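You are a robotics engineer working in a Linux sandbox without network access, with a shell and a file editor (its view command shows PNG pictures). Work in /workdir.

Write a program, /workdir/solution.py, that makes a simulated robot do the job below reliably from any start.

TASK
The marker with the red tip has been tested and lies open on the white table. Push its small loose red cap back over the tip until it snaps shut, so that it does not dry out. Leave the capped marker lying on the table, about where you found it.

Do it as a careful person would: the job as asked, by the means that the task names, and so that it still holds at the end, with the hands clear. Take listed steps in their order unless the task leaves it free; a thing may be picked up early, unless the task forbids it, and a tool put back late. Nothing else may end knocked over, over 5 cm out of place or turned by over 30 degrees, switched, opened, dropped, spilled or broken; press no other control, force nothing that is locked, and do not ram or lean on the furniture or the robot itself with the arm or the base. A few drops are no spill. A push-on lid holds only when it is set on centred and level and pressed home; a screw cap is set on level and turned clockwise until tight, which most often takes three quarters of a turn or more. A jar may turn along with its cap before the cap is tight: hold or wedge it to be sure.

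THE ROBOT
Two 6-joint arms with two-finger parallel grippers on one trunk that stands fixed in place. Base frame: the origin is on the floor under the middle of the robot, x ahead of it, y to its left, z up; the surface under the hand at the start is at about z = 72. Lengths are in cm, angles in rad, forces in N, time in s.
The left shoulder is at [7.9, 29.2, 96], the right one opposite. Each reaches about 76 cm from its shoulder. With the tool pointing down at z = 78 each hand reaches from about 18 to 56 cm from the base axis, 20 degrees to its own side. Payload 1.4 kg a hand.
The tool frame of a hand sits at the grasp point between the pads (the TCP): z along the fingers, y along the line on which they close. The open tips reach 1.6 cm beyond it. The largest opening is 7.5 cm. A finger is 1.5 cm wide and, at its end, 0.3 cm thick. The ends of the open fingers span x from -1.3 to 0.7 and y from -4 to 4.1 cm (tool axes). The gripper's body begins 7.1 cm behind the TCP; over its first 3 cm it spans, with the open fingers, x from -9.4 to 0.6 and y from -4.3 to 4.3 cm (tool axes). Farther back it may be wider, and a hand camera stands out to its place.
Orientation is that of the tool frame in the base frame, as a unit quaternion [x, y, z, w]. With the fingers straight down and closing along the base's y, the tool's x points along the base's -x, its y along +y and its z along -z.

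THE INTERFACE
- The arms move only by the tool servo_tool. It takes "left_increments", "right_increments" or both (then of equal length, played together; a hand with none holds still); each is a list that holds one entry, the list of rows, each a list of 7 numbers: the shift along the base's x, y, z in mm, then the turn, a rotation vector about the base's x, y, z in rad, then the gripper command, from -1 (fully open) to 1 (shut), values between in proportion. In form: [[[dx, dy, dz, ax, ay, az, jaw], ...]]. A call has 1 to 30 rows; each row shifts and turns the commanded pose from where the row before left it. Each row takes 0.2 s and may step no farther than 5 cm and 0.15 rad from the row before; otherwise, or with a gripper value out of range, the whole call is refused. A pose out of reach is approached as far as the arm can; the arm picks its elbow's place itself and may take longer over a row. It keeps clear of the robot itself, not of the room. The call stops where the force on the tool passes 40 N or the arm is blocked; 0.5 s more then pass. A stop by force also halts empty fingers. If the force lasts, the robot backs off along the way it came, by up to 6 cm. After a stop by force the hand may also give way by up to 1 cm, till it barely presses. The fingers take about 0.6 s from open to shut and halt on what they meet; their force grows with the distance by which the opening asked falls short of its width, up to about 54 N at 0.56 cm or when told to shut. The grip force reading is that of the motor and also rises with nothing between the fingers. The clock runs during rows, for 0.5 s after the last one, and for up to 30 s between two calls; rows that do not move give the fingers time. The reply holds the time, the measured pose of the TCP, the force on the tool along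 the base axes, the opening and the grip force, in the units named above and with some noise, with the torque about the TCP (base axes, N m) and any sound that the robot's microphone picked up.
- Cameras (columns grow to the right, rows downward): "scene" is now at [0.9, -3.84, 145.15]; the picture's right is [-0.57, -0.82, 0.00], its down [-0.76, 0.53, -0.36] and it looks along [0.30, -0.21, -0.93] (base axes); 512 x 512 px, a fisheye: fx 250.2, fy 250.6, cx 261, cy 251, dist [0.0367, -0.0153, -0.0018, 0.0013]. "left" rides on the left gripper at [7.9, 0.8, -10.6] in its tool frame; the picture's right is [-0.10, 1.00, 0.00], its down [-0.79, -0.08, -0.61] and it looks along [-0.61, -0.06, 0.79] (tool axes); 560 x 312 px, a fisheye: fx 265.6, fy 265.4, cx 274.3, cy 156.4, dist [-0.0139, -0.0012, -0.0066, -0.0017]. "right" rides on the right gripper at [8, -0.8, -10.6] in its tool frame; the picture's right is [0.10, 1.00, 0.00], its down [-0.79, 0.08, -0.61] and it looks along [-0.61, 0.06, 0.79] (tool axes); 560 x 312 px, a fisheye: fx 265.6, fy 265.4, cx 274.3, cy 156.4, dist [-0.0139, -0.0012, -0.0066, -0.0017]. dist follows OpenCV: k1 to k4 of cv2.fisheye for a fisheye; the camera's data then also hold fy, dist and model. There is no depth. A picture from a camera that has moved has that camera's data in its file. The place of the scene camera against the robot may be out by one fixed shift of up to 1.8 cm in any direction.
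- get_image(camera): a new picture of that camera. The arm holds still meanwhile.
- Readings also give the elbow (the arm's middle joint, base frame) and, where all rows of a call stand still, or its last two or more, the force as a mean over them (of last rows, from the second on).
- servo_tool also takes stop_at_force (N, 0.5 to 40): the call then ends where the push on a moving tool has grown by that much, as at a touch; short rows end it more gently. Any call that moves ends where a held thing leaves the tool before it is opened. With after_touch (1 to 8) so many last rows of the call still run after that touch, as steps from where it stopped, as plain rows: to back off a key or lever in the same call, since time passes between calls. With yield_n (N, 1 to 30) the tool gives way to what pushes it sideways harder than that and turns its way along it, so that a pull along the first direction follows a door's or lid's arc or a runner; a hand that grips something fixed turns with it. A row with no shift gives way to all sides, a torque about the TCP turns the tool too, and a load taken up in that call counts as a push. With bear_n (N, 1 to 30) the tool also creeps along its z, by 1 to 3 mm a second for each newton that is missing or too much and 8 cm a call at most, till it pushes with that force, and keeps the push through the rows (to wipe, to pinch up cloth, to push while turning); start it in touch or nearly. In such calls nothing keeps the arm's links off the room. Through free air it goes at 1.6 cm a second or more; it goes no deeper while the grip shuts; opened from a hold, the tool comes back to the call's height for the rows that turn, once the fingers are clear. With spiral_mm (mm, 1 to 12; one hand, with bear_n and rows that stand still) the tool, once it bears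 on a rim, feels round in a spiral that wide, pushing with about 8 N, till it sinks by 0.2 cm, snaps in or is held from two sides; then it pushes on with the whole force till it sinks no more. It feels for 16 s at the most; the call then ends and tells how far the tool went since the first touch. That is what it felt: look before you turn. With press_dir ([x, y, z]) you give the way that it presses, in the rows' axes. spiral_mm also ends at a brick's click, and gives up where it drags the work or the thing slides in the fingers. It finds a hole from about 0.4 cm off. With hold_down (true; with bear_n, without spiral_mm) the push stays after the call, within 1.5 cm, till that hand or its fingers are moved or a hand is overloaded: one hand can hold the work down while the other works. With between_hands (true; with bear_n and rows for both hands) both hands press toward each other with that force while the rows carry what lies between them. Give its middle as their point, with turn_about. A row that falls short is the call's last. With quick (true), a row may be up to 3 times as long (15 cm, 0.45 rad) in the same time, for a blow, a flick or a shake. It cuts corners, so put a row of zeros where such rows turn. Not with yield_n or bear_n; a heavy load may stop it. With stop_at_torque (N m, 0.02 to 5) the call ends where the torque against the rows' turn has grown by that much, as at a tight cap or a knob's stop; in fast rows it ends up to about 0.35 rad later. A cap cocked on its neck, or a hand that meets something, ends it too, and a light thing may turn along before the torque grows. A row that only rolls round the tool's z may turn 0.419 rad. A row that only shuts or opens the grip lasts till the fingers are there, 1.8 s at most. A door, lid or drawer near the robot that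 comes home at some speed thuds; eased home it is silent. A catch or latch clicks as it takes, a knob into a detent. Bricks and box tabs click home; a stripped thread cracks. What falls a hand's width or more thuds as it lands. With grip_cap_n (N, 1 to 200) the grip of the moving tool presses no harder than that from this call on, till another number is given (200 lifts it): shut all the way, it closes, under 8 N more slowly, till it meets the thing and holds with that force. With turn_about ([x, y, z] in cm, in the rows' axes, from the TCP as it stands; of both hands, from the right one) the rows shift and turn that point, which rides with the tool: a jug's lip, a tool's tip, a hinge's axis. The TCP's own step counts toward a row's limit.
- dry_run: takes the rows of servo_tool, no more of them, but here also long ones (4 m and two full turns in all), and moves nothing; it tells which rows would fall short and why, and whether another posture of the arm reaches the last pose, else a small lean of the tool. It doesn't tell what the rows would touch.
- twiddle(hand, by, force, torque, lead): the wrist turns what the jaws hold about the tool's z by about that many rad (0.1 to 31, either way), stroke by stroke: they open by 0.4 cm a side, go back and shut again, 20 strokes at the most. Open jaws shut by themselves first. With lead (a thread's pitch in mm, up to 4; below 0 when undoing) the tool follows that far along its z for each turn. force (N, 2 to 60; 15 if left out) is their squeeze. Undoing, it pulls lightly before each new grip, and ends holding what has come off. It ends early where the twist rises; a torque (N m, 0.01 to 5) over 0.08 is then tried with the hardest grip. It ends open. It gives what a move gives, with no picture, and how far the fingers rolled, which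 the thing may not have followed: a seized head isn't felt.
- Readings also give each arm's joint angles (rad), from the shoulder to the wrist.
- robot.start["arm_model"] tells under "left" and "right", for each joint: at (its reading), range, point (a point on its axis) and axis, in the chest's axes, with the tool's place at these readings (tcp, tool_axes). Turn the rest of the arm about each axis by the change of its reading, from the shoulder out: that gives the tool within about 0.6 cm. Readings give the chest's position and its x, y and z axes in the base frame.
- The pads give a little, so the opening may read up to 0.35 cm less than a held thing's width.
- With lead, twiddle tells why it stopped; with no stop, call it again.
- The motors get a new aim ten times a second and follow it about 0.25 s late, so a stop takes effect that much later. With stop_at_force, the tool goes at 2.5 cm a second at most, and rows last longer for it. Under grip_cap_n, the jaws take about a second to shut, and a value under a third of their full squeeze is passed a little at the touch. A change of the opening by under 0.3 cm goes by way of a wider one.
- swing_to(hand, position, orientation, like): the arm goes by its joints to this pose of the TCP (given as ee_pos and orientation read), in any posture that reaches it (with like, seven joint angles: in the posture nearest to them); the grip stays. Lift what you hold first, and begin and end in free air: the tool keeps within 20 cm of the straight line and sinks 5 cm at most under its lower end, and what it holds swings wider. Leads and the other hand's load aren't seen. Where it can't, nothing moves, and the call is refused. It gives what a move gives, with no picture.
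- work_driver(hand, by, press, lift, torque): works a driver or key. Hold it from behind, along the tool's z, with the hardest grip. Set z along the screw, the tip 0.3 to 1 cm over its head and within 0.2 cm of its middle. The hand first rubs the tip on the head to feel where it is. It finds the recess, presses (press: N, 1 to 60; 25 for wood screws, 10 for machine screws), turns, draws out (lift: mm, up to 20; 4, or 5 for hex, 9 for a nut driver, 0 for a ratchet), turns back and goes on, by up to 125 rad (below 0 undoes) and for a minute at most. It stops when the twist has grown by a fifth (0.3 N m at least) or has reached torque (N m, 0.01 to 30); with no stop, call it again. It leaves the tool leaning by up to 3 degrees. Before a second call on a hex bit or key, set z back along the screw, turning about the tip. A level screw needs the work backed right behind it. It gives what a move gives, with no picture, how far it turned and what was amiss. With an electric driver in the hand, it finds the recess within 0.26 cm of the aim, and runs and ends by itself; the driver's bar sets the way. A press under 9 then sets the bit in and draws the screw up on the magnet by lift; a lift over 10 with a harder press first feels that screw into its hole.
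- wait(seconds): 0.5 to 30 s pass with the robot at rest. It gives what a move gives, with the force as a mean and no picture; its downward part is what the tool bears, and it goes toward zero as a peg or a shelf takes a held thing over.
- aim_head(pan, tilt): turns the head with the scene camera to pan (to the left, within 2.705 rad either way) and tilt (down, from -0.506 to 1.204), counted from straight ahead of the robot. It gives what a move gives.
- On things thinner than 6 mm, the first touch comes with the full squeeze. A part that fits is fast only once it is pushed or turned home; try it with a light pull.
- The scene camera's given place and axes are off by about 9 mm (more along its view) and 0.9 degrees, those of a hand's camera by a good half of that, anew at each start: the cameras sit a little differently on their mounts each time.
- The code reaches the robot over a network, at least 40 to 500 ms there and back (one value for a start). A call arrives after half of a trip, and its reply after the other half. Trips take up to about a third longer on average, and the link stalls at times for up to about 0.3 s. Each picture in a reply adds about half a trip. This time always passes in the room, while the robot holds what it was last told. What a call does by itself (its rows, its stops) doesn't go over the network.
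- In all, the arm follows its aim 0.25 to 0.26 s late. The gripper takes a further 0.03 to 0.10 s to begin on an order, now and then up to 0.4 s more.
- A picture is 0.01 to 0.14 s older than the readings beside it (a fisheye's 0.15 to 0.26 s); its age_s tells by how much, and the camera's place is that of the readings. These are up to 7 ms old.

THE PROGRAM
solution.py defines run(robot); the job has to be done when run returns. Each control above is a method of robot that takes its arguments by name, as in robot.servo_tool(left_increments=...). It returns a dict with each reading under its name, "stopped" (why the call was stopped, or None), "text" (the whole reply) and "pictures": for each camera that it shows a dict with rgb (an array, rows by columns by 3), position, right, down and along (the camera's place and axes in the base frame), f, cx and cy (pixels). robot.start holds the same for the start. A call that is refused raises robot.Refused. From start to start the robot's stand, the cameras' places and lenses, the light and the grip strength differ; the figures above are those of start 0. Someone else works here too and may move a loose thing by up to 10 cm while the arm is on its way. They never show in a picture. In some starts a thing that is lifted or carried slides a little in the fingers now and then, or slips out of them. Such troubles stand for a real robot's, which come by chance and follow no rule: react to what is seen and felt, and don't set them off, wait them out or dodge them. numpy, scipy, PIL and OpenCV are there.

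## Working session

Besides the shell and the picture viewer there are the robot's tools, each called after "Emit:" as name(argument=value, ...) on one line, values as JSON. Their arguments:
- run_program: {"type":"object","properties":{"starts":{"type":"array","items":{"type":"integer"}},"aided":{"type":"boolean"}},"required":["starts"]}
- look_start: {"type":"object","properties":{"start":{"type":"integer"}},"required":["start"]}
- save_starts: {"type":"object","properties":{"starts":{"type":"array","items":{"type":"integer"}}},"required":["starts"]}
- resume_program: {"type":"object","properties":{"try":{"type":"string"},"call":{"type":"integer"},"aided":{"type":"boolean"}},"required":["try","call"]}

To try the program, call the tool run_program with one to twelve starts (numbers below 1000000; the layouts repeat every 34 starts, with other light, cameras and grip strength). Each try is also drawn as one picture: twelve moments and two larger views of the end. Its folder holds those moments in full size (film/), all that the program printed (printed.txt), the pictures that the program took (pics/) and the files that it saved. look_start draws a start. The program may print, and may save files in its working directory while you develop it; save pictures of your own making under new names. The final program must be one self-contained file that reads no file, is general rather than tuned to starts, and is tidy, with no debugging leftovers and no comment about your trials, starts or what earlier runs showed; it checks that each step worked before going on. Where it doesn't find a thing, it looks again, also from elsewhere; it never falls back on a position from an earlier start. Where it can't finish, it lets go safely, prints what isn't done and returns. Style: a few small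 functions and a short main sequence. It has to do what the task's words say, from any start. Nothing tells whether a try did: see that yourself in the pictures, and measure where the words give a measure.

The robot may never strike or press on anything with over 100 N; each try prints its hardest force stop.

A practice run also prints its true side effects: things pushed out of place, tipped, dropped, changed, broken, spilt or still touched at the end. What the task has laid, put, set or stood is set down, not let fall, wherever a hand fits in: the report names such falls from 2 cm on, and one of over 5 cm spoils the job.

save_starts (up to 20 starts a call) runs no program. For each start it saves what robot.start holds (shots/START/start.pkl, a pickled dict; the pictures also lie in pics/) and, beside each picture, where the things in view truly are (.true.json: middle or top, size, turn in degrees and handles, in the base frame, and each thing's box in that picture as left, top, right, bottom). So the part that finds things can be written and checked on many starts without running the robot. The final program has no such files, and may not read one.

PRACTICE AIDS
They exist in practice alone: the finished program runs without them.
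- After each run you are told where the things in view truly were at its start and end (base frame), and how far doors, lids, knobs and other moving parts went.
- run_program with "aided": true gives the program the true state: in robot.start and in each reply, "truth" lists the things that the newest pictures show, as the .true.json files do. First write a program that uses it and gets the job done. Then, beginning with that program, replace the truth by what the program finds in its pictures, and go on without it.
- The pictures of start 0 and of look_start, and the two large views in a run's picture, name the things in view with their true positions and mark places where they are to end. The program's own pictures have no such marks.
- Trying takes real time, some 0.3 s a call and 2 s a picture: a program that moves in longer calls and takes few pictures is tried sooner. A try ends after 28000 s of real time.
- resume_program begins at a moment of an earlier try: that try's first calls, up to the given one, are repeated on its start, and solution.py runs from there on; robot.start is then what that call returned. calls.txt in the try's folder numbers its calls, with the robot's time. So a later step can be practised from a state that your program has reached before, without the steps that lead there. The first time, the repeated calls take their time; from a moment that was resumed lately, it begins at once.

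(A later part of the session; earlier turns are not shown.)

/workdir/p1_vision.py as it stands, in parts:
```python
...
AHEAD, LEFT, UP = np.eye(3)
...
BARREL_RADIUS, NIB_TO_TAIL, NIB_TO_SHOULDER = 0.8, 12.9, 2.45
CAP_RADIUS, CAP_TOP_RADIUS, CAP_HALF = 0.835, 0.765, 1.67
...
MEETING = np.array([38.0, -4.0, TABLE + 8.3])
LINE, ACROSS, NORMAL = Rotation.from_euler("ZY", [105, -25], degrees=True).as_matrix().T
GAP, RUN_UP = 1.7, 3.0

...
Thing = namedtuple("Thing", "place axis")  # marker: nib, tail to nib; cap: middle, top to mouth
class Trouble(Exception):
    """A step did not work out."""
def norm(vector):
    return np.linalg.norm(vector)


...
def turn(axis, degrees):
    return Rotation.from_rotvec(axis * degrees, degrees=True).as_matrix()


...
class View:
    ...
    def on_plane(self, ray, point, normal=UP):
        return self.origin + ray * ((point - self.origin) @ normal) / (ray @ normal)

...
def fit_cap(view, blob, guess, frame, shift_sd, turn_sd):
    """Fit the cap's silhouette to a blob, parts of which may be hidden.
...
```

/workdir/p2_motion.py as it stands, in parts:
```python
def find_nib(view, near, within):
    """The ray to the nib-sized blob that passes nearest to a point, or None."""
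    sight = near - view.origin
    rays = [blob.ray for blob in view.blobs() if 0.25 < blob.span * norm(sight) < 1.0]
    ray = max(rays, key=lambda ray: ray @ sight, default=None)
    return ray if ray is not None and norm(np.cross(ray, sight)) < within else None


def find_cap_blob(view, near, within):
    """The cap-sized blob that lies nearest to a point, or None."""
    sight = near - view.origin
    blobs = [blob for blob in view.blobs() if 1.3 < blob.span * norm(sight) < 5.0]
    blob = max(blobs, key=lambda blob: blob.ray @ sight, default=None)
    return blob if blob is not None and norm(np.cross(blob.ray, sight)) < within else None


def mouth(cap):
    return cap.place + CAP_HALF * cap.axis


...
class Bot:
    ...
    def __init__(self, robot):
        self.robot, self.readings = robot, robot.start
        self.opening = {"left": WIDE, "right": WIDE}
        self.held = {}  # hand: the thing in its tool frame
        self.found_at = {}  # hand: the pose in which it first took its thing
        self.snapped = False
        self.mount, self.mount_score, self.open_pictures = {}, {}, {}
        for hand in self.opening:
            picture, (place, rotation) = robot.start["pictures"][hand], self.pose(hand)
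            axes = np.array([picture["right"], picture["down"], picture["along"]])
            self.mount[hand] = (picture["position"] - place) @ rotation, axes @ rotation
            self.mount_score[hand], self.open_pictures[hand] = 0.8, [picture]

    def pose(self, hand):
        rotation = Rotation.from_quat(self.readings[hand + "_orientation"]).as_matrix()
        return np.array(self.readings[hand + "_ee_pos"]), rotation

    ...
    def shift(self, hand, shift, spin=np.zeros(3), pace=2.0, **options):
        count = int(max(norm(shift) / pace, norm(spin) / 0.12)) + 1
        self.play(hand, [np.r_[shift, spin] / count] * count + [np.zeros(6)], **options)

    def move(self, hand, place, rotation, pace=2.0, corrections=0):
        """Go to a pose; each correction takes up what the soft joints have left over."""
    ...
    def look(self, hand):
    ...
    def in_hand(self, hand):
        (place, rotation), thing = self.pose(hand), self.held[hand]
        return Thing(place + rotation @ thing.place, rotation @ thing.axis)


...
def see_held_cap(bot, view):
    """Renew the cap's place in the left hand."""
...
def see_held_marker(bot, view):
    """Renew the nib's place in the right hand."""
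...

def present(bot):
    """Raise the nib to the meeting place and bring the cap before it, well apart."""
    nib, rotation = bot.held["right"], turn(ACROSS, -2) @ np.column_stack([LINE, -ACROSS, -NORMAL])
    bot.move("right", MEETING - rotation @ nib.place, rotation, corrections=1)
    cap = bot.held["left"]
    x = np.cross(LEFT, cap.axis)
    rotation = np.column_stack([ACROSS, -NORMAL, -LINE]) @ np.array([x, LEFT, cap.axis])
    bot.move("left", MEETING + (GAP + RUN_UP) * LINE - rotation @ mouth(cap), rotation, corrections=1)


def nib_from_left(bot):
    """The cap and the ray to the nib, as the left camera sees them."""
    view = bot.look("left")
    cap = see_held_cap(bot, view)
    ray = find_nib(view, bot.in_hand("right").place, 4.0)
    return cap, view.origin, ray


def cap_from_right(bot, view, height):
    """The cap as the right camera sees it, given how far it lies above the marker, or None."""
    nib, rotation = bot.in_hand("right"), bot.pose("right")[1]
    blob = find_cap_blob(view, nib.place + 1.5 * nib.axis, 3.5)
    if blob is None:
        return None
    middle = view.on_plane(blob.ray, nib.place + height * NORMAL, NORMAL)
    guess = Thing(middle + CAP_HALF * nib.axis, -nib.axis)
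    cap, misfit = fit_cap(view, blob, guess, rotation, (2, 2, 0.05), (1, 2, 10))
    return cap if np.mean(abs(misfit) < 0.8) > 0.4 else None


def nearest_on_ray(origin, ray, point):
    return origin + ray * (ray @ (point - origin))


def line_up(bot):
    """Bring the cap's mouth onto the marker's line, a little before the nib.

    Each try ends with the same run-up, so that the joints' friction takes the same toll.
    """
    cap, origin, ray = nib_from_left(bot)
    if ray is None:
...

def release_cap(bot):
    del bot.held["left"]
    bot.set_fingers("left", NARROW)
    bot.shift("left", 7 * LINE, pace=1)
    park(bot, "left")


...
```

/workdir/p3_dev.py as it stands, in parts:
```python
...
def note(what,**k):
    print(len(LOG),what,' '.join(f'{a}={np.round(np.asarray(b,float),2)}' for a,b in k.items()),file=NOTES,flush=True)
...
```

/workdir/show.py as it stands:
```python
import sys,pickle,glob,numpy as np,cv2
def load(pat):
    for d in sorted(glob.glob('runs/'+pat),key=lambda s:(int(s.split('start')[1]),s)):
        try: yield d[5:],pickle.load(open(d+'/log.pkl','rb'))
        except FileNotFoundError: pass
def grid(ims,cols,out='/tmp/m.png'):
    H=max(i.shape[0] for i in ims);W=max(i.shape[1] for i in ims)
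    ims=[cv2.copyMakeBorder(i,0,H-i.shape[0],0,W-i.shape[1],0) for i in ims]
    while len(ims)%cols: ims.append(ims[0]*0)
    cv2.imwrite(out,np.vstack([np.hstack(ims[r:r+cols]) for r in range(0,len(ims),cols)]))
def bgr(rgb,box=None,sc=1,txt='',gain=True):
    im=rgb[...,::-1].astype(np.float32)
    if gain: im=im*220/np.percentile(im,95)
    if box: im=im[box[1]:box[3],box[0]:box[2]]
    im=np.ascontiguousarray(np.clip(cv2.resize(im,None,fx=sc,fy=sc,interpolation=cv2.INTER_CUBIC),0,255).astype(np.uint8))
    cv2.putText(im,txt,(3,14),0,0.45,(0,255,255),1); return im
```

```bash
cd /workdir && cat > a6.py <<'E'
from show import *
import sys,re
from scipy.spatial.transform import Rotation as R
np.set_printoptions(linewidth=200,suppress=True)
LINE, ACROSS, NORMAL = B= R.from_euler("ZY", [105, -25], degrees=True).as_matrix().T
for n,L in load(sys.argv[1]):
    a,b=int(sys.argv[2]),int(sys.argv[3]);prev=None
    for i,r in enumerate(L):
        if 'call' in r and a<=i<=b:
            c=np.array((r['call'].get('left_increments') or [[[0]*7]])[0]); q=np.array(r['left_joint angles']);p=np.array(r['left_ee_pos']);qr=np.array(r['right_joint angles'])
            if prev is not None: print(i,r['tag'].split('/')[1][:5],len(c),'cmd',(B@c[:,:3].sum(0)/10).round(2),'got',(B@(p-prev[1])).round(2),'dq',((q-prev[0])*1000).round()[[0,1,3,4,5,6]],'F',(B@r['left_contact_force']).round(1))
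            else: print(q,qr)
            prev=q,p
E
python a6.py '012_start0' 95 118;python a6.py '012_start1' 64 91
```

```text
[ 0.422  0.602  0.     2.552 -1.114  1.075  1.194] [0.297 0.695 0.    1.855 0.576 1.098 1.613]
96 line_ 5 cmd [-1.5 -0.  -0. ] got [-1.12  0.04  0.  ] dq [ 27.  28. -32.   0.  19.   9.] F [ 2.6 -0.6  0.6]
98 line_ 8 cmd [-3. -0.  0.] got [-2.97 -0.08  0.25] dq [ 64.  79. -89.  -7.  58.  31.] F [2.  0.7 1.8]
101 line_ 4 cmd [ 4.53  0.   -0.23] got [ 4.14  0.06 -0.46] dq [ -87. -110.  126.   11.  -63.  -44.] F [-3.4 -0.3 -2.4]
102 line_ 5 cmd [-1.5 -0.  -0. ] got [-1.17  0.08  0.03] dq [ 26.  29. -32.   0.  19.   9.] F [3.1 0.9 1.5]
104 line_ 8 cmd [-3. -0.  0.] got [-3.05  0.01  0.16] dq [ 68.  81. -87.  -7.  61.  33.] F [ 1.7 -0.   1.5]
107 line_ 4 cmd [ 4.63 -0.12  0.17] got [ 4.23 -0.13 -0.13] dq [ -99. -105.  117.    2.  -90.  -33.] F [-5.5 -1.9 -3.4]
108 line_ 5 cmd [-1.5 -0.  -0. ] got [-1.01 -0.05  0.2 ] dq [ 24.  23. -31.  -2.  17.   7.] F [2.5 1.6 2.1]
110 line_ 8 cmd [-3. -0.  0.] got [-3.07  0.03 -0.08] dq [ 66.  87. -88.  -7.  59.  30.] F [3.6 0.7 1.7]
113 slide 8 cmd [-1.21  0.01 -0.  ] got [-1.2  -0.07  0.25] dq [ 25.  26. -38.   0.  21.  10.] F [3.1 1.  0.8]
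115 slide 6 cmd [-1. -0.  0.] got [-0.92 -0.02  0.13] dq [ 17.  23. -30.   0.  16.   9.] F [3.2 0.7 1.7]
117 slide 8 cmd [-1.21  0.25 -0.  ] got [-0.96 -0.1  -0.14] dq [ 19.  28. -29.  -2.  30.  12.] F [4.9 1.7 2.3]
[ 0.524  0.511  0.     2.662 -1.176  1.271  1.257] [0.297 0.688 0.    1.859 0.571 1.101 1.616]
65 line_ 5 cmd [-1.5 -0.  -0. ] got [-1.13  0.19  0.16] dq [ 33.  23. -32.   7.  26.   1.] F [2.3 1.  1.3]
67 line_ 8 cmd [-3. -0.  0.] got [-3.09 -0.05  0.19] dq [ 64.  86. -96.   1.  59.  28.] F [2.9 1.2 1.6]
70 line_ 4 cmd [ 4.57  0.03 -0.12] got [ 4.21  0.15 -0.94] dq [-97. -82. 140. -45. -87. -17.] F [-2.9 -1.5 -2.2]
71 line_ 5 cmd [-1.5 -0.  -0. ] got [-1.21 -0.01  0.61] dq [ 33.  22. -39.  -5.  24.   7.] F [1.2 0.7 0.9]
73 line_ 8 cmd [-3. -0.  0.] got [-2.98 -0.13  0.09] dq [ 59.  89. -94.  -5.  54.  24.] F [3.6 0.6 1.6]
76 slide 7 cmd [-1.16  0.03 -0.  ] got [-1.12  0.12  0.11] dq [ 26.  30. -33.   1.  25.  11.] F [3.7 0.2 2.6]
78 slide 4 cmd [-0.48 -0.08  0.  ] got [-0.4  -0.07  0.2 ] dq [  7.   9. -16.   0.   5.   3.] F [2.8 1.1 1.1]
80 slide 10 cmd [-1.67 -0.06 -0.  ] got [-1.59 -0.2  -0.22] dq [ 21.  47. -59.  18.  21.   7.] F [3.6 0.9 1.1]
82 press 4 cmd [-0.3 -0.   0. ] got [-0.39  0.1   0.02] dq [  9.   9. -10.   0.   7.   4.] F [2.9 0.7 1.6]
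83 press 4 cmd [-0.3 -0.   0. ] got [-0.23 -0.06  0.02] dq [  3.   6. -11.   1.   3.   1.] F [3.5 0.8 2. ]
84 press 4 cmd [-0.3 -0.   0. ] got [-0.2   0.02 -0.07] dq [ 4.  7. -7.  0.  6.  2.] F [3.7 0.6 1.7]
85 press 4 cmd [-0.3 -0.   0. ] got [-0.24 -0.03 -0.  ] dq [ 5.  7. -7.  4.  7.  4.] F [3.6 1.1 1.2]
86 press 4 cmd [-0.3 -0.   0. ] got [-0.32 -0.09  0.06] dq [  4.   7. -12.   0.   7.   1.] F [4.8 1.1 1.5]
87 press 4 cmd [-0.3 -0.   0. ] got [-0.26  0.02 -0.01] dq [ 5.  7. -9.  3.  8.  2.] F [4.3 0.1 1.4]
88 press 4 cmd [-0.3 -0.   0. ] got [-0.25 -0.07  0.03] dq [  3.   6. -10.   4.   4.   2.] F [ 6.2 -0.3  1.5]
89 press 4 cmd [-0.3 -0.   0. ] got [-0.25 -0.09 -0.05] dq [  2.   8. -11.   2.   2.   0.] F [7.2 1.4 1.8]
90 press 4 cmd [-0.3 -0.   0. ] got [-0.3   0.01 -0.01] dq [  4.   7. -10.   3.   1.   2.] F [7.2 0.4 1.7]
91 press 7 cmd [1.63 0.   0.  ] got [ 0.84  0.14 -0.09] dq [ -9. -17.  35. -14.  -7.   0.] F [-2.6 -2.1 -1.5]
```

```bash
cd /workdir && cp p2_motion.py p2_old.py && python - <<'E'
s=open('p2_motion.py').read()
a=s.index('def present(bot):'); b=s.index('def release_cap(bot):')
new='''def present(bot):
    """Raise the nib to the meeting place and bring the cap before it, well apart."""
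    nib, rotation = bot.held["right"], turn(ACROSS, -2) @ np.column_stack([LINE, -ACROSS, -NORMAL])
    bot.move("right", MEETING - rotation @ nib.place, rotation, corrections=1)
    cap = bot.held["left"]
    x = np.cross(LEFT, cap.axis)
    rotation = np.column_stack([ACROSS, -NORMAL, -LINE]) @ np.array([x, LEFT, cap.axis])
    bot.move("left", MEETING + FAR * LINE - rotation @ mouth(cap), rotation, corrections=1)


def offset(bot):
    """Where the cap's mouth is from the nib, as (gap, aside, height)."""
    return (mouth(bot.in_hand("left")) - bot.in_hand("right").place) @ FRAME + bot.mismatch


def sight_nib(bot):
    """Look at the nib from the left hand. Returns the ray and by how much the offset is out."""
    view = bot.look("left")
    sight = mouth(see_held_cap(bot, view)) - FRAME @ offset(bot) - view.origin
    ray = find_nib(view, view.origin + sight, 4.0)
    if ray is None:
        raise Trouble("the left camera does not see the nib")
    return ray, (sight - ray * (ray @ sight)) @ FRAME


def sight_cap(bot, view):
    """Correct gap and aside by the right camera. Returns the cap, or None if it is not seen."""
    nib, height = bot.in_hand("right"), offset(bot)[2]
    blob = find_cap_blob(view, nib.place + 1.5 * nib.axis, 3.5)
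    if blob is None:
        return None
    outline = blob.outline[np.linalg.norm(np.cross(blob.outline, nib.place - view.origin), axis=1) > 0.5]
    points = np.array([view.on_plane(ray, nib.place + height * NORMAL, NORMAL) for ray in outline])
    front = points[points @ LINE < (points @ LINE).min() + 0.5]
    guess = Thing(front.mean(axis=0) + CAP_HALF * nib.axis, -nib.axis)
    cap, misfit = fit_cap(view, blob._replace(outline=outline), guess, FRAME, (2, 2, 0.05), (1, 2, 10))
    if np.mean(abs(misfit) < 0.8) < 0.4:
        return None
    bot.mismatch[:2] += ((mouth(cap) - nib.place) @ FRAME - offset(bot))[:2]
    return cap


def shift_mouth(bot, shift, spin):
    pivot = mouth(bot.in_hand("left")) - bot.pose("left")[0]
    bot.shift("left", shift, spin, turn_about=pivot.tolist())


def steer(bot, gap, stride):
    """Advance the cap until this gap is left, keeping it on the line by the readings."""
    for _ in range(2 + int((offset(bot)[0] - gap + 0.6) / stride)):
        error = offset(bot)
        note("steer", e=error)
        if error[0] < gap + stride / 2:
            return
        sideways = np.clip(0.7 * error[1:], -0.6 * stride, 0.6 * stride)
        bot.shift("left", -FRAME @ np.r_[stride, sideways])
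    raise Trouble("the cap catches on the tip")


def line_up(bot):
    """Turn the cap onto the marker's line and bring its mouth a little before the nib.

    The left camera tells the height, and from two distances the pitch; the right one the rest.
    """
    bot.mismatch, spin = np.zeros(3), np.zeros(3)
    ray, error = sight_nib(bot)
    bot.mismatch += error
    for attempt in range(6):
        shift_mouth(bot, FRAME @ ([FAR + 1.5, 0, 0] - offset(bot)), spin)
        steer(bot, FAR, 0.5)
        bot.mismatch[2] += sight_nib(bot)[1][2]
        far = offset(bot)[0]
        steer(bot, NEAR, 0.5)
        drift = sight_nib(bot)[1][2] / (far - offset(bot)[0])
        bot.mismatch[2] += drift * far
        view = bot.look("right")
        see_held_marker(bot, view)
        cap = sight_cap(bot, view)
        if cap is None:
            bot.mismatch, spin = bot.mismatch - 1.2 * ray @ FRAME, np.zeros(3)
            note("unseen")
            continue
        pitch, yaw = drift - bot.in_hand("left").axis @ NORMAL, -cap.axis @ ACROSS
        note("line", offset=offset(bot), mis=bot.mismatch, yaw=np.degrees(yaw), pitch=np.degrees(pitch), drift=np.degrees(drift))
        if norm(offset(bot) - [NEAR, 0, 0]) < 0.5 and max(abs(yaw), abs(pitch)) < 0.025 + 0.005 * attempt:
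            return
        spin = pitch * ACROSS - yaw * NORMAL
    raise Trouble("cap and marker do not come into line")


def slide_on(bot):
    """Slide the cap over the nib, up to the marker's shoulder."""
    for gap in (0.8, 0.1, -0.7, -1.4, -2.1):
        steer(bot, gap, 0.25)
        before = offset(bot)
        cap = sight_cap(bot, bot.look("right"))
        note("slide", seen=cap is not None, offset=offset(bot), change=offset(bot) - before)


def press_home(bot):
    """Push until the cap snaps, rocking it if need be, and ease off again."""
    pushed = -offset(bot)[0] - NIB_TO_SHOULDER
    while not bot.snapped and pushed < 2.0:
        bot.shift("left", -0.3 * LINE, pace=0.15)
        pushed += 0.3
    note("pushed", over=pushed, snapped=bot.snapped, offset=offset(bot))
    lean = np.zeros(3)
    for step in range(1, 17):
        if bot.snapped:
            break
        goal = 0.01 * step * (turn(LINE, 60 * step) @ ACROSS)
        shift_mouth(bot, np.zeros(3), goal - lean)
        lean = goal
        note("rock", step=step, snapped=bot.snapped, offset=offset(bot))
    bot.shift("left", max(pushed, 0) * LINE, pace=0.3)
    if not bot.snapped:
        raise Trouble("the cap does not snap shut")


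def put_cap_on(bot):
    present(bot)
    try:
        line_up(bot)
        slide_on(bot)
        press_home(bot)
    except Trouble:
        if not bot.snapped:
            bot.shift("left", 6 * LINE, pace=0.5)
        raise


'''
s=s[:a]+new+s[b:]
s=s.replace("        self.snapped = False\n","        self.mismatch = np.zeros(3)  # what the cameras add to the offset that the readings give\n        self.snapped = False\n")
open('p2_motion.py','w').write(s)
s=open('p1_vision.py').read()
s=s.replace('''LINE, ACROSS, NORMAL = Rotation.from_euler("ZY", [105, -25], degrees=True).as_matrix().T
GAP, RUN_UP = 1.7, 3.0''','''FRAME = Rotation.from_euler("ZY", [105, -25], degrees=True).as_matrix()
LINE, ACROSS, NORMAL = FRAME.T
NEAR, FAR = 1.8, 4.8  # gaps between cap and nib at which the cameras look''')
open('p1_vision.py','w').write(s)
E
cat p1_vision.py p2_motion.py p3_dev.py > solution.py
```

```text
(no output)
```

Emit:
run_program(starts=[0,6,15,16,17,18,19,20], aided=true)

```text
start 0: the program ran to its end; ended at 140 s after 110 calls; force stops 0; side effects: none; picture: runs/013_start0/film.png
truly, at the start (base frame, cm): marker middle [31.4, -10.0, 72.8], turned -90.0 degrees; refill pot cap middle [40.5, -27.5, 77.2], turned -2.0 degrees; ruler middle [38.8, 24.0, 72.1], turned -88.0 degrees; marker cap middle [38.0, 4.0, 73.7], turned -90.0 degrees; ink refill pot middle [40.5, -27.5, 74.8], turned -2.0 degrees; refill pot cap middle [41.0, -35.5, 77.2], turned -16.0 degrees; ink refill pot middle [41.0, -35.5, 74.8], turned -16.0 degrees; refill pot cap middle [40.0, -43.5, 77.2], turned -32.0 degrees; ink refill pot middle [40.0, -43.5, 74.8], turned -32.0 degrees; paper strip middle [63.1, 22.6, 72.4], its own corners [[48.2, 27.2,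 72.0], [48.3, 17.9, 73.8], [78.0, 18.2, 73.3], [77.9, 27.6, 72.0]], 100% lying open; marker cap middle [37.8, 51.8, 73.2], turned 178.0 degrees; marker cap middle [44.1, 51.8, 73.2], turned 2.0 degrees
truly, at the end (base frame, cm): marker middle [31.4, -10.0, 72.8], turned -90.0 degrees; marker cap middle [25.9, -10.1, 72.9], turned 90.0 degrees; ruler middle [38.8, 24.0, 72.1], turned -88.0 degrees; refill pot cap middle [40.5, -27.5, 77.2], turned -2.0 degrees; ink refill pot middle [40.5, -27.5, 74.8], turned -2.0 degrees; refill pot cap middle [41.0, -35.5, 77.2], turned -16.0 degrees; ink refill pot middle [41.0, -35.5, 74.8], turned -16.0 degrees; refill pot cap middle [40.0, -43.5, 77.2], turned -32.0 degrees; ink refill pot middle [40.0, -43.5, 74.8], turned -32.0 degrees; paper strip middle [63.1, 22.6, 72.4], its own corners [[48.2, 27.2, 72.0], [48.3, 17.9, 73.8], [78.0, 18.2, 73.3], [77.9, 27.6, 72.0]], 100% lying open; marker cap middle [37.8, 51.8, 73.2], turned 178.0 degrees; marker cap middle [44.1, 51.8, 73.2], turned 2.0 degrees; marker middle [40.8, 56.7, 73.1], turned -2.0 degrees
The marker is capped and lies where it was found.

start 6: the program ran to its end; ended at 131 s after 98 calls; force stops 0; side effects: none; picture: runs/013_start6/film.png
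truly, at the start (base frame, cm): marker middle [36.4, -15.0, 72.8], turned -90.0 degrees; marker cap middle [43.0, -1.0, 73.7], turned -90.0 degrees; ruler middle [43.8, 19.0, 72.1], turned -88.0 degrees; refill pot cap middle [45.5, -32.5, 77.2], turned -2.0 degrees; ink refill pot middle [45.5, -32.5, 74.8], turned -2.0 degrees; refill pot cap middle [46.0, -40.5, 77.2], turned -16.0 degrees; ink refill pot middle [46.0, -40.5, 74.8], turned -16.0 degrees; paper strip middle [68.1, 17.6, 72.4], its own corners [[53.2, 22.2, 72.0], [53.3, 12.9, 73.8], [83.0, 13.2, 73.3], [82.9, 22.6, 72.0]], 100% lying open; refill pot cap middle [45.0, -48.5, 77.2], turned -32.0 degrees; marker cap middle [42.8, 46.8, 73.2], turned 178.0 degrees
truly, at the end (base frame, cm): marker middle [36.3, -15.4, 72.8], turned -91.0 degrees; marker cap middle [30.8, -15.3, 72.9], turned 88.0 degrees; refill pot cap middle [45.5, -32.5, 77.2], turned -2.0 degrees; ink refill pot middle [45.5, -32.5, 74.8], turned -2.0 degrees; ruler middle [43.8, 19.0, 72.1], turned -88.0 degrees; refill pot cap middle [46.0, -40.5, 77.2], turned -16.0 degrees; ink refill pot middle [46.0, -40.5, 74.8], turned -16.0 degrees; refill pot cap middle [45.0, -48.5, 77.2], turned -32.0 degrees; ink refill pot middle [45.0, -48.5, 74.8], turned -32.0 degrees; marker cap middle [42.8, 46.8, 73.2], turned 178.0 degrees; marker cap middle [49.1, 46.8, 73.2], turned 2.0 degrees; paper strip middle [68.1, 17.6, 72.4], its own corners [[53.2, 22.2, 72.0], [53.3, 12.9, 73.8], [83.0, 13.2, 73.3], [82.9, 22.6, 72.0]], 100% lying open; marker middle [45.8, 51.7, 73.1], turned -2.0 degrees; marker middle [42.8, 52.3, 73.1], turned 178.0 degrees; tray of untested markers middle [47.5, 52.0, 72.7], turned -90.0 degrees; marker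 middle [49.1, 52.3, 73.1], turned 2.0 degrees
The marker is capped and lies where it was found.

start 15: the program ran to its end; ended at 169 s after 127 calls; force stops 0; side effects: none; picture: runs/013_start15/film.png
truly, at the start (base frame, cm): marker middle [41.4, -10.0, 72.8], turned -90.0 degrees; marker cap middle [48.0, 4.0, 73.7], turned -90.0 degrees; refill pot cap middle [50.5, -27.5, 77.2], turned -2.0 degrees; ink refill pot middle [50.5, -27.5, 74.8], turned -2.0 degrees; refill pot cap middle [51.0, -35.5, 77.2], turned -16.0 degrees; ruler middle [48.8, 24.0, 72.1], turned -88.0 degrees; ink refill pot middle [51.0, -35.5, 74.8], turned -16.0 degrees; refill pot cap middle [50.0, -43.5, 77.2], turned -32.0 degrees; ink refill pot middle [50.0, -43.5, 74.8], turned -32.0 degrees
truly, at the end (base frame, cm): marker middle [41.7, -9.2, 72.8], turned -89.0 degrees; marker cap middle [36.1, -9.3, 72.9], turned 91.0 degrees; refill pot cap middle [50.5, -27.5, 77.2], turned -2.0 degrees; ink refill pot middle [50.5, -27.5, 74.8], turned -2.0 degrees; ruler middle [48.8, 24.0, 72.1], turned -88.0 degrees; refill pot cap middle [51.0, -35.5, 77.2], turned -16.0 degrees; ink refill pot middle [51.0, -35.5, 74.8], turned -16.0 degrees; refill pot cap middle [50.0, -43.5, 77.2], turned -32.0 degrees; ink refill pot middle [50.0, -43.5, 74.8], turned -32.0 degrees; paper strip middle [73.1, 22.6, 72.4], its own corners [[58.2, 27.2, 72.0], [58.3, 17.9, 73.8], [88.0, 18.2, 73.3], [87.9, 27.6, 72.0]], 100% lying open; marker cap middle [54.1, 51.8, 73.2], turned 2.0 degrees
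Trying again: the left camera does not see the nib.
The marker is capped and lies where it was found.

start 16: the program ran to its end; ended at 117 s after 96 calls; force stops 0; side effects: none; picture: runs/013_start16/film.png
truly, at the start (base frame, cm): marker middle [31.4, -10.0, 72.8], turned -90.0 degrees; refill pot cap middle [40.5, -27.5, 77.2], turned -2.0 degrees; marker cap middle [38.0, 4.0, 73.7], turned -90.0 degrees; ruler middle [38.8, 24.0, 72.1], turned -88.0 degrees; ink refill pot middle [40.5, -27.5, 74.8], turned -2.0 degrees; refill pot cap middle [41.0, -35.5, 77.2], turned -16.0 degrees; ink refill pot middle [41.0, -35.5, 74.8], turned -16.0 degrees; refill pot cap middle [40.0, -43.5, 77.2], turned -32.0 degrees; ink refill pot middle [40.0, -43.5, 74.8], turned -32.0 degrees; paper strip middle [63.1, 22.6, 72.4], its own corners [[48.2, 27.2, 72.0], [48.3, 17.9, 73.8], [78.0, 18.2, 73.3], [77.9, 27.6, 72.0]], 100% lying open; marker cap middle [37.8, 51.8, 73.2], turned 178.0 degrees
truly, at the end (base frame, cm): marker middle [31.4, -9.7, 72.8], turned -91.0 degrees; marker cap middle [25.9, -9.5, 72.9], turned 88.0 degrees; ruler middle [38.8, 24.0, 72.1], turned -88.0 degrees; refill pot cap middle [40.5, -27.5, 77.2], turned -2.0 degrees; ink refill pot middle [40.5, -27.5, 74.8], turned -2.0 degrees; refill pot cap middle [41.0, -35.5, 77.2], turned -16.0 degrees; ink refill pot middle [41.0, -35.5, 74.8], turned -16.0 degrees; paper strip middle [63.1, 22.6, 72.4], its own corners [[48.2, 27.2, 72.0], [48.3, 17.9, 73.8], [78.0, 18.2, 73.3], [77.9, 27.6, 72.0]], 100% lying open; refill pot cap middle [40.0, -43.5, 77.2], turned -32.0 degrees; ink refill pot middle [40.0, -43.5, 74.8], turned -32.0 degrees; marker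 cap middle [37.8, 51.8, 73.2], turned 178.0 degrees; marker cap middle [44.1, 51.8, 73.2], turned 2.0 degrees; marker middle [40.8, 56.7, 73.1], turned -2.0 degrees; tray of untested markers middle [42.5, 57.0, 72.7], turned -90.0 degrees; marker middle [37.8, 57.3, 73.1], turned 178.0 degrees
The marker is capped and lies where it was found.

start 17: the program ran to its end; ended at 111 s after 93 calls; force stops 0; side effects: none; picture: runs/013_start17/film.png
truly, at the start (base frame, cm): marker middle [36.4, -10.0, 72.8], turned -90.0 degrees; marker cap middle [43.0, 4.0, 73.7], turned -90.0 degrees; ruler middle [43.8, 24.0, 72.1], turned -88.0 degrees; refill pot cap middle [45.5, -27.5, 77.2], turned -2.0 degrees; ink refill pot middle [45.5, -27.5, 74.8], turned -2.0 degrees; refill pot cap middle [46.0, -35.5, 77.2], turned -16.0 degrees; ink refill pot middle [46.0, -35.5, 74.8], turned -16.0 degrees; refill pot cap middle [45.0, -43.5, 77.2], turned -32.0 degrees; ink refill pot middle [45.0, -43.5, 74.8], turned -32.0 degrees; paper strip middle [68.1, 22.6, 72.4], its own corners [[53.2, 27.2, 72.0], [53.3, 17.9, 73.8], [83.0, 18.2, 73.3], [82.9, 27.6, 72.0]], 100% lying open
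truly, at the end (base frame, cm): marker middle [36.3, -9.7, 72.8], turned -90.0 degrees; marker cap middle [30.7, -9.7, 72.9], turned 90.0 degrees; refill pot cap middle [45.5, -27.5, 77.2], turned -2.0 degrees; ink refill pot middle [45.5, -27.5, 74.8], turned -2.0 degrees; ruler middle [43.8, 24.0, 72.1], turned -88.0 degrees; refill pot cap middle [46.0, -35.5, 77.2], turned -16.0 degrees; ink refill pot middle [46.0, -35.5, 74.8], turned -16.0 degrees; refill pot cap middle [45.0, -43.5, 77.2], turned -32.0 degrees; ink refill pot middle [45.0, -43.5, 74.8], turned -32.0 degrees; paper strip middle [68.1, 22.6, 72.4], its own corners [[53.2, 27.2, 72.0], [53.3, 17.9, 73.8], [83.0, 18.2, 73.3], [82.9, 27.6, 72.0]], 100% lying open; marker cap middle [42.8, 51.8, 73.2], turned 178.0 degrees; marker cap middle [49.1, 51.8, 73.2], turned 2.0 degrees; marker middle [45.8, 56.7, 73.1], turned -2.0 degrees
The marker is capped and lies where it was found.

start 18: the program ran to its end; ended at 65 s after 49 calls; force stops 0; side effects: marker red was pushed out of place; marker red is still touched; marker red/cap is still touched; picture: runs/013_start18/film.png
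truly, at the start (base frame, cm): marker middle [36.4, -15.0, 72.8], turned -90.0 degrees; marker cap middle [43.0, -1.0, 73.7], turned -90.0 degrees; ruler middle [43.8, 19.0, 72.1], turned -88.0 degrees; refill pot cap middle [45.5, -32.5, 77.2], turned -2.0 degrees; ink refill pot middle [45.5, -32.5, 74.8], turned -2.0 degrees; refill pot cap middle [46.0, -40.5, 77.2], turned -16.0 degrees; ink refill pot middle [46.0, -40.5, 74.8], turned -16.0 degrees; refill pot cap middle [45.0, -48.5, 77.2], turned -32.0 degrees; ink refill pot middle [45.0, -48.5, 74.8], turned -32.0 degrees; paper strip middle [68.1, 17.6, 72.4], its own corners [[53.2, 22.2, 72.0], [53.3, 12.9, 73.8], [83.0, 13.2, 73.3], [82.9, 22.6, 72.0]], 100% lying open
truly, at the end (base frame, cm): marker middle [39.6, -9.4, 77.7], turned -174.0 degrees; marker cap middle [34.9, 6.7, 86.3], turned -11.0 degrees; ruler middle [43.8, 19.0, 72.1], turned -88.0 degrees; refill pot cap middle [45.5, -32.5, 77.2], turned -2.0 degrees; ink refill pot middle [45.5, -32.5, 74.8], turned -2.0 degrees; refill pot cap middle [46.0, -40.5, 77.2], turned -16.0 degrees; ink refill pot middle [46.0, -40.5, 74.8], turned -16.0 degrees; paper strip middle [68.1, 17.6, 72.4], its own corners [[53.2, 22.2, 72.0], [53.3, 12.9, 73.8], [83.0, 13.2, 73.3], [82.9, 22.6, 72.0]], 100% lying open; refill pot cap middle [45.0, -48.5, 77.2], turned -32.0 degrees; ink refill pot middle [45.0, -48.5, 74.8], turned -32.0 degrees; marker cap middle [49.1, 46.8, 73.2], turned 2.0 degrees
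Trying again: the cap is not seen in the left hand.
Trying again: the cap is not seen in the left hand.
Trying again: the cap is not seen in the left hand.
Trying again: the cap is not seen in the left hand.

start 19: the program ran to its end; ended at 104 s after 96 calls; force stops 0; side effects: none; picture: runs/013_start19/film.png
truly, at the start (base frame, cm): marker middle [41.4, -10.0, 72.8], turned -90.0 degrees; marker cap middle [48.0, 4.0, 73.7], turned -90.0 degrees; ruler middle [48.8, 24.0, 72.1], turned -88.0 degrees; refill pot cap middle [50.5, -27.5, 77.2], turned -2.0 degrees; ink refill pot middle [50.5, -27.5, 74.8], turned -2.0 degrees; refill pot cap middle [51.0, -35.5, 77.2], turned -16.0 degrees; ink refill pot middle [51.0, -35.5, 74.8], turned -16.0 degrees; refill pot cap middle [50.0, -43.5, 77.2], turned -32.0 degrees; paper strip middle [73.1, 22.6, 72.4], its own corners [[58.2, 27.2, 72.0], [58.3, 17.9, 73.8], [88.0, 18.2, 73.3], [87.9, 27.6, 72.0]], 100% lying open; ink refill pot middle [50.0, -43.5, 74.8], turned -32.0 degrees; marker cap middle [47.8, 51.8, 73.2], turned 178.0 degrees
truly, at the end (base frame, cm): marker middle [41.5, -9.9, 72.8], turned -90.0 degrees; marker cap middle [35.9, -9.9, 72.9], turned 89.0 degrees; refill pot cap middle [50.5, -27.5, 77.2], turned -2.0 degrees; ink refill pot middle [50.5, -27.5, 74.8], turned -2.0 degrees; ruler middle [48.8, 24.0, 72.1], turned -88.0 degrees; refill pot cap middle [51.0, -35.5, 77.2], turned -16.0 degrees; ink refill pot middle [51.0, -35.5, 74.8], turned -16.0 degrees; refill pot cap middle [50.0, -43.5, 77.2], turned -32.0 degrees; ink refill pot middle [50.0, -43.5, 74.8], turned -32.0 degrees; marker cap middle [47.8, 51.8, 73.2], turned 178.0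 degrees; paper strip middle [73.1, 22.6, 72.4], its own corners [[58.2, 27.2, 72.0], [58.3, 17.9, 73.8], [88.0, 18.2, 73.3], [87.9, 27.6, 72.0]], 100% lying open; marker cap middle [54.1, 51.8, 73.2], turned 2.0 degrees
The marker is capped and lies where it was found.

start 20: the program ran to its end; ended at 124 s after 110 calls; force stops 0; side effects: none; picture: runs/013_start20/film.png
truly, at the start (base frame, cm): marker middle [31.4, -10.0, 72.8], turned -90.0 degrees; marker cap middle [38.0, 4.0, 73.7], turned -90.0 degrees; ruler middle [38.8, 24.0, 72.1], turned -88.0 degrees; refill pot cap middle [40.5, -27.5, 77.2], turned -2.0 degrees; ink refill pot middle [40.5, -27.5, 74.8], turned -2.0 degrees; refill pot cap middle [41.0, -35.5, 77.2], turned -16.0 degrees; paper strip middle [63.1, 22.6, 72.4], its own corners [[48.2, 27.2, 72.0], [48.3, 17.9, 73.8], [78.0, 18.2, 73.3], [77.9, 27.6, 72.0]], 100% lying open; ink refill pot middle [41.0, -35.5, 74.8], turned -16.0 degrees; refill pot cap middle [40.0, -43.5, 77.2], turned -32.0 degrees; ink refill pot middle [40.0, -43.5, 74.8], turned -32.0 degrees; marker cap middle [37.8, 51.8, 73.2], turned 178.0 degrees; marker cap middle [44.1, 51.8, 73.2], turned 2.0 degrees
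truly, at the end (base frame, cm): marker middle [31.4, -10.0, 72.8], turned -89.0 degrees; marker cap middle [25.8, -10.1, 72.9], turned 90.0 degrees; ruler middle [38.8, 24.0, 72.1], turned -88.0 degrees; refill pot cap middle [40.5, -27.5, 77.2], turned -2.0 degrees; ink refill pot middle [40.5, -27.5, 74.8], turned -2.0 degrees; refill pot cap middle [41.0, -35.5, 77.2], turned -16.0 degrees; ink refill pot middle [41.0, -35.5, 74.8], turned -16.0 degrees; refill pot cap middle [40.0, -43.5, 77.2], turned -32.0 degrees; ink refill pot middle [40.0, -43.5, 74.8], turned -32.0 degrees; paper strip middle [63.1, 22.6, 72.4], its own corners [[48.2, 27.2, 72.0], [48.3, 17.9, 73.8], [78.0, 18.2, 73.3], [77.9, 27.6, 72.0]], 100% lying open; marker cap middle [37.8, 51.8, 73.2], turned 178.0 degrees; marker cap middle [44.1, 51.8, 73.2], turned 2.0 degrees; marker middle [40.8, 56.7, 73.1], turned -2.0 degrees
The marker is capped and lies where it was found.
```

```bash
cd /workdir && for s in 0 6 15 16 17 18 19 20; do echo == $s; grep -v "  pic \|steer" runs/013_start$s/notes.txt | cut -c1-150; done; grep "pic" runs/013_start18/notes.txt | cut -c1-130; grep "pic" runs/013_start15/notes.txt | cut -c1-130 | sed -n 8,16p
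```

```text
== 0
45 unseen 
58 line offset=[ 2.06  0.7  -0.12] mis=[1.24 1.71 0.69] yaw=2.3 pitch=-0.96 drift=-1.33
71 line offset=[ 2.01 -0.18 -0.19] mis=[1.68 1.67 0.59] yaw=0.79 pitch=0.54 drift=-0.87
77 slide seen=1.0 offset=[ 0.78 -0.11  0.02] change=[ 0.01 -0.1   0.  ]
81 slide seen=1.0 offset=[ 0.07 -0.09  0.19] change=[ 0.01 -0.04  0.  ]
85 slide seen=1.0 offset=[-0.71 -0.09  0.1 ] change=[ 0.01 -0.08  0.  ]
89 slide seen=1.0 offset=[-1.43 -0.04  0.03] change=[ 0.   -0.02  0.  ]
93 slide seen=1.0 offset=[-2.12  0.   -0.06] change=[ 0.01 -0.08  0.  ]
99 put_cap_on/press_home/shift ['heard: snap'] None 
99 pushed over=1.47 snapped=1.0 offset=[-2.56 -0.01  0.06]
== 6
47 line offset=[ 1.97 -0.19 -0.18] mis=[ 0.2  -0.63  0.46] yaw=-9.41 pitch=-2.07 drift=-1.55
59 line offset=[ 2.08  0.03 -0.02] mis=[ 0.7  -0.63  0.48] yaw=0.09 pitch=-0.42 drift=-2.03
65 slide seen=1.0 offset=[0.92 0.2  0.04] change=[0.02 0.15 0.  ]
70 slide seen=1.0 offset=[-0.03  0.12 -0.04] change=[0.02 0.13 0.  ]
74 slide seen=1.0 offset=[-0.76  0.16 -0.12] change=[-0.02  0.05  0.  ]
78 slide seen=1.0 offset=[-1.47  0.07  0.03] change=[0.03 0.06 0.  ]
81 slide seen=1.0 offset=[-1.99  0.06  0.01] change=[0.   0.06 0.  ]
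87 put_cap_on/press_home/shift ['heard: snap'] None 
87 pushed over=1.34 snapped=1.0 offset=[-2.54 -0.06  0.06]
== 15
46 line offset=[1.74 0.29 0.05] mis=[ 0.84 -0.24 -0.79] yaw=1.69 pitch=0.06 drift=0.35
77 line offset=[ 2.13  0.43 -0.1 ] mis=[ 0.89 -0.19 -0.9 ] yaw=4.37 pitch=1.13 drift=0.31
90 line offset=[ 1.9  -0.01 -0.02] mis=[ 0.55 -0.05 -0.87] yaw=-0.14 pitch=-0.62 drift=0.04
96 slide seen=1.0 offset=[ 0.74 -0.21  0.09] change=[ 0.06 -0.08  0.  ]
100 slide seen=1.0 offset=[ 0.04 -0.04 -0.06] change=[ 0.03 -0.1   0.  ]
104 slide seen=1.0 offset=[-0.92 -0.06  0.1 ] change=[-0.16 -0.07  0.  ]
107 slide seen=1.0 offset=[-1.23 -0.05 -0.07] change=[ 0.23 -0.04  0.  ]
112 slide seen=1.0 offset=[-2.16  0.02  0.04] change=[ 0.03 -0.04  0.  ]
116 put_cap_on/press_home/shift ['heard: snap'] None 
116 pushed over=0.91 snapped=1.0 offset=[-2.43  0.02  0.18]
== 16
45 line offset=[ 1.05 -0.35  0.36] mis=[-0.26 -1.66 -1.52] yaw=-5.01 pitch=3.06 drift=2.54
58 line offset=[ 1.71 -0.17  0.28] mis=[-0.32 -1.81 -1.66] yaw=0.98 pitch=-1.11 drift=1.83
63 slide seen=1.0 offset=[ 0.77 -0.04  0.06] change=[0.06 0.01 0.  ]
67 slide seen=1.0 offset=[ 0.14  0.   -0.02] change=[0.01 0.01 0.  ]
72 slide seen=1.0 offset=[-0.77 -0.06 -0.08] change=[ 0.03 -0.01  0.  ]
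75 slide seen=1.0 offset=[-1.31  0.07 -0.05] change=[ 0.03 -0.01  0.  ]
79 slide seen=1.0 offset=[-1.99 -0.04  0.06] change=[0.01 0.   0.  ]
85 put_cap_on/press_home/shift ['heard: snap'] None 
85 pushed over=1.34 snapped=1.0 offset=[-2.59  0.09  0.27]
== 17
43 line offset=[ 1.42 -0.36  0.36] mis=[ 0.07 -0.93 -0.66] yaw=-2.95 pitch=1.41 drift=1.75
56 line offset=[ 1.78 -0.22  0.17] mis=[-0.02 -0.94 -0.71] yaw=0.46 pitch=-0.08 drift=1.37
61 slide seen=1.0 offset=[ 0.81 -0.   -0.05] change=[ 0.06 -0.    0.  ]
65 slide seen=1.0 offset=[ 0.08  0.14 -0.28] change=[ 0.04 -0.01  0.  ]
69 slide seen=1.0 offset=[-0.72 -0.02 -0.02] change=[ 0.04 -0.01  0.  ]
73 slide seen=1.0 offset=[-1.35  0.    0.12] change=[0.05 0.   0.  ]
77 slide seen=1.0 offset=[-2.1  -0.02  0.04] change=[0.02 0.03 0.  ]
82 put_cap_on/press_home/shift ['heard: snap'] None 
82 pushed over=1.15 snapped=1.0 offset=[-2.53 -0.    0.21]
== 18
== 19
46 line offset=[ 1.82 -0.53  0.25] mis=[ 0.42 -0.99  0.18] yaw=-4.96 pitch=-0.68 drift=-0.78
59 line offset=[2.03 0.17 0.2 ] mis=[ 0.52 -0.92  0.24] yaw=0.39 pitch=1.17 drift=-0.3
65 slide seen=1.0 offset=[0.8  0.16 0.05] change=[0.03 0.12 0.  ]
68 slide seen=1.0 offset=[ 0.21  0.16 -0.12] change=[0.05 0.12 0.  ]
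73 slide seen=1.0 offset=[-0.72  0.09 -0.01] change=[-0.04  0.04  0.  ]
77 slide seen=1.0 offset=[-1.5   0.08  0.03] change=[0.03 0.09 0.  ]
80 slide seen=1.0 offset=[-2.01  0.11  0.02] change=[0.01 0.05 0.  ]
86 put_cap_on/press_home/shift ['heard: snap'] None 
86 pushed over=1.36 snapped=1.0 offset=[-2.56 -0.    0.07]
== 20
45 unseen 
58 line offset=[ 1.85 -0.   -0.19] mis=[1.39 0.34 0.1 ] yaw=-2.56 pitch=-0.86 drift=-1.26
70 line offset=[ 2.28 -0.12  0.01] mis=[1.3  0.33 0.14] yaw=0.13 pitch=0.41 drift=-0.47
77 slide seen=1.0 offset=[ 0.89 -0.02  0.01] change=[ 0.06 -0.04  0.  ]
81 slide seen=1.0 offset=[ 0.19  0.07 -0.1 ] change=[0.03 0.01 0.  ]
85 slide seen=1.0 offset=[-0.61  0.02  0.02] change=[0.03 0.04 0.  ]
89 slide seen=1.0 offset=[-1.26 -0.06 -0.05] change=[ 0.06 -0.04  0.  ]
93 slide seen=1.0 offset=[-1.94 -0.05  0.07] change=[ 0.04 -0.01  0.  ]
99 put_cap_on/press_home/shift ['heard: snap'] None 
99 pushed over=1.29 snapped=1.0 offset=[-2.49  0.02  0.2 ]
4   pic left take_cap/approach/search t=3.3 m[36.4, -15.0, 72.8] 90 c[43.0, -1.0, 73.7] 0 
6   pic left take_cap/approach t=6.0 m[36.4, -15.0, 72.8] 90 c[43.0, -1.0, 73.7] 0 
9   pic left take_cap/approach t=8.4 m[36.4, -15.0, 72.8] 90 c[43.0, -1.0, 73.7] 0 
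14   pic left take_cap/close_on t=14.0 m[36.4, -15.0, 72.8] 90 c[43.0, -1.1, 73.7] 1 
18   pic right take_marker/approach/search t=20.3 m[36.4, -15.0, 72.8] 90 c[33.6, 15.6, 78.2] 1 
20   pic right take_marker/approach t=22.3 m[36.4, -15.0, 72.8] 90 c[33.6, 15.6, 78.2] 1 
23   pic right take_marker/approach t=24.8 m[36.4, -15.0, 72.8] 90 c[33.6, 15.6, 78.2] 1 
28   pic right take_marker/close_on t=31.0 m[36.5, -15.6, 72.8] 90 c[33.6, 15.6, 78.2] 1 
34   pic left put_cap_on/line_up/sight_nib t=40.7 m[39.5, -9.2, 77.6] 62 c[36.1, 2.1, 83.5] 66 
39   pic left put_cap_on/line_up/sight_nib t=47.6 m[39.6, -9.3, 77.6] 62 c[36.2, 2.1, 83.4] 66 
44   pic left put_cap_on/line_up/sight_nib t=54.5 m[39.5, -9.3, 77.7] 62 c[36.1, 2.1, 83.6] 66 
49   pic left put_cap_on/line_up/sight_nib t=61.4 m[39.6, -9.4, 77.7] 62 c[36.1, 2.1, 83.5] 66 
26   pic right take_marker/close_on t=35.5 m[41.4, -9.3, 72.8] 90 c[33.2, 16.1, 77.5] 2 
32   pic left put_cap_on/line_up/sight_nib t=46.8 m[39.6, -10.1, 77.3] 67 c[37.0, 1.9, 82.0] 64 
37   pic left put_cap_on/line_up/sight_nib t=52.3 m[39.6, -10.1, 77.3] 67 c[36.7, 1.4, 82.9] 64 
45   pic left put_cap_on/line_up/sight_nib t=61.5 m[39.6, -10.1, 77.3] 67 c[37.6, -1.5, 81.4] 64 
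46   pic right put_cap_on/line_up t=61.5 m[39.6, -10.1, 77.3] 67 c[37.6, -1.5, 81.4] 64 
51   pic left put_cap_on/line_up/sight_nib t=67.9 m[39.6, -10.1, 77.3] 67 c[37.2, 1.1, 82.8] 64 
59   pic left put_cap_on/line_up/sight_nib t=77.1 m[39.6, -10.1, 77.4] 67 c[38.1, -1.9, 81.2] 64 
64   pic left put_cap_on/line_up/sight_nib t=85.0 m[39.7, -10.1, 77.4] 67 c[37.0, 2.5, 82.3] 64 
69   pic left put_cap_on/line_up/sight_nib t=90.5 m[39.7, -10.1, 77.4] 67 c[36.5, 1.4, 82.9] 63 
```

```bash
cd /workdir && cat > v3.py <<'E'
from show import *
import sys
ims=[]
for a in sys.argv[1:]:
    pat,idx=a.split(':')
    for n,L in load(pat):
        for i in map(int,idx.split(',')):
            r=L[i-1]
            ims.append(bgr(r['pictures'][r['cam']]['rgb'],(190,0,370,190),1.9,f"{n} {i} {r['cam']}"))
grid(ims,4)
E
python v3.py 013_start18:14,34 013_start15:45,59
```

```text
(no output)
```

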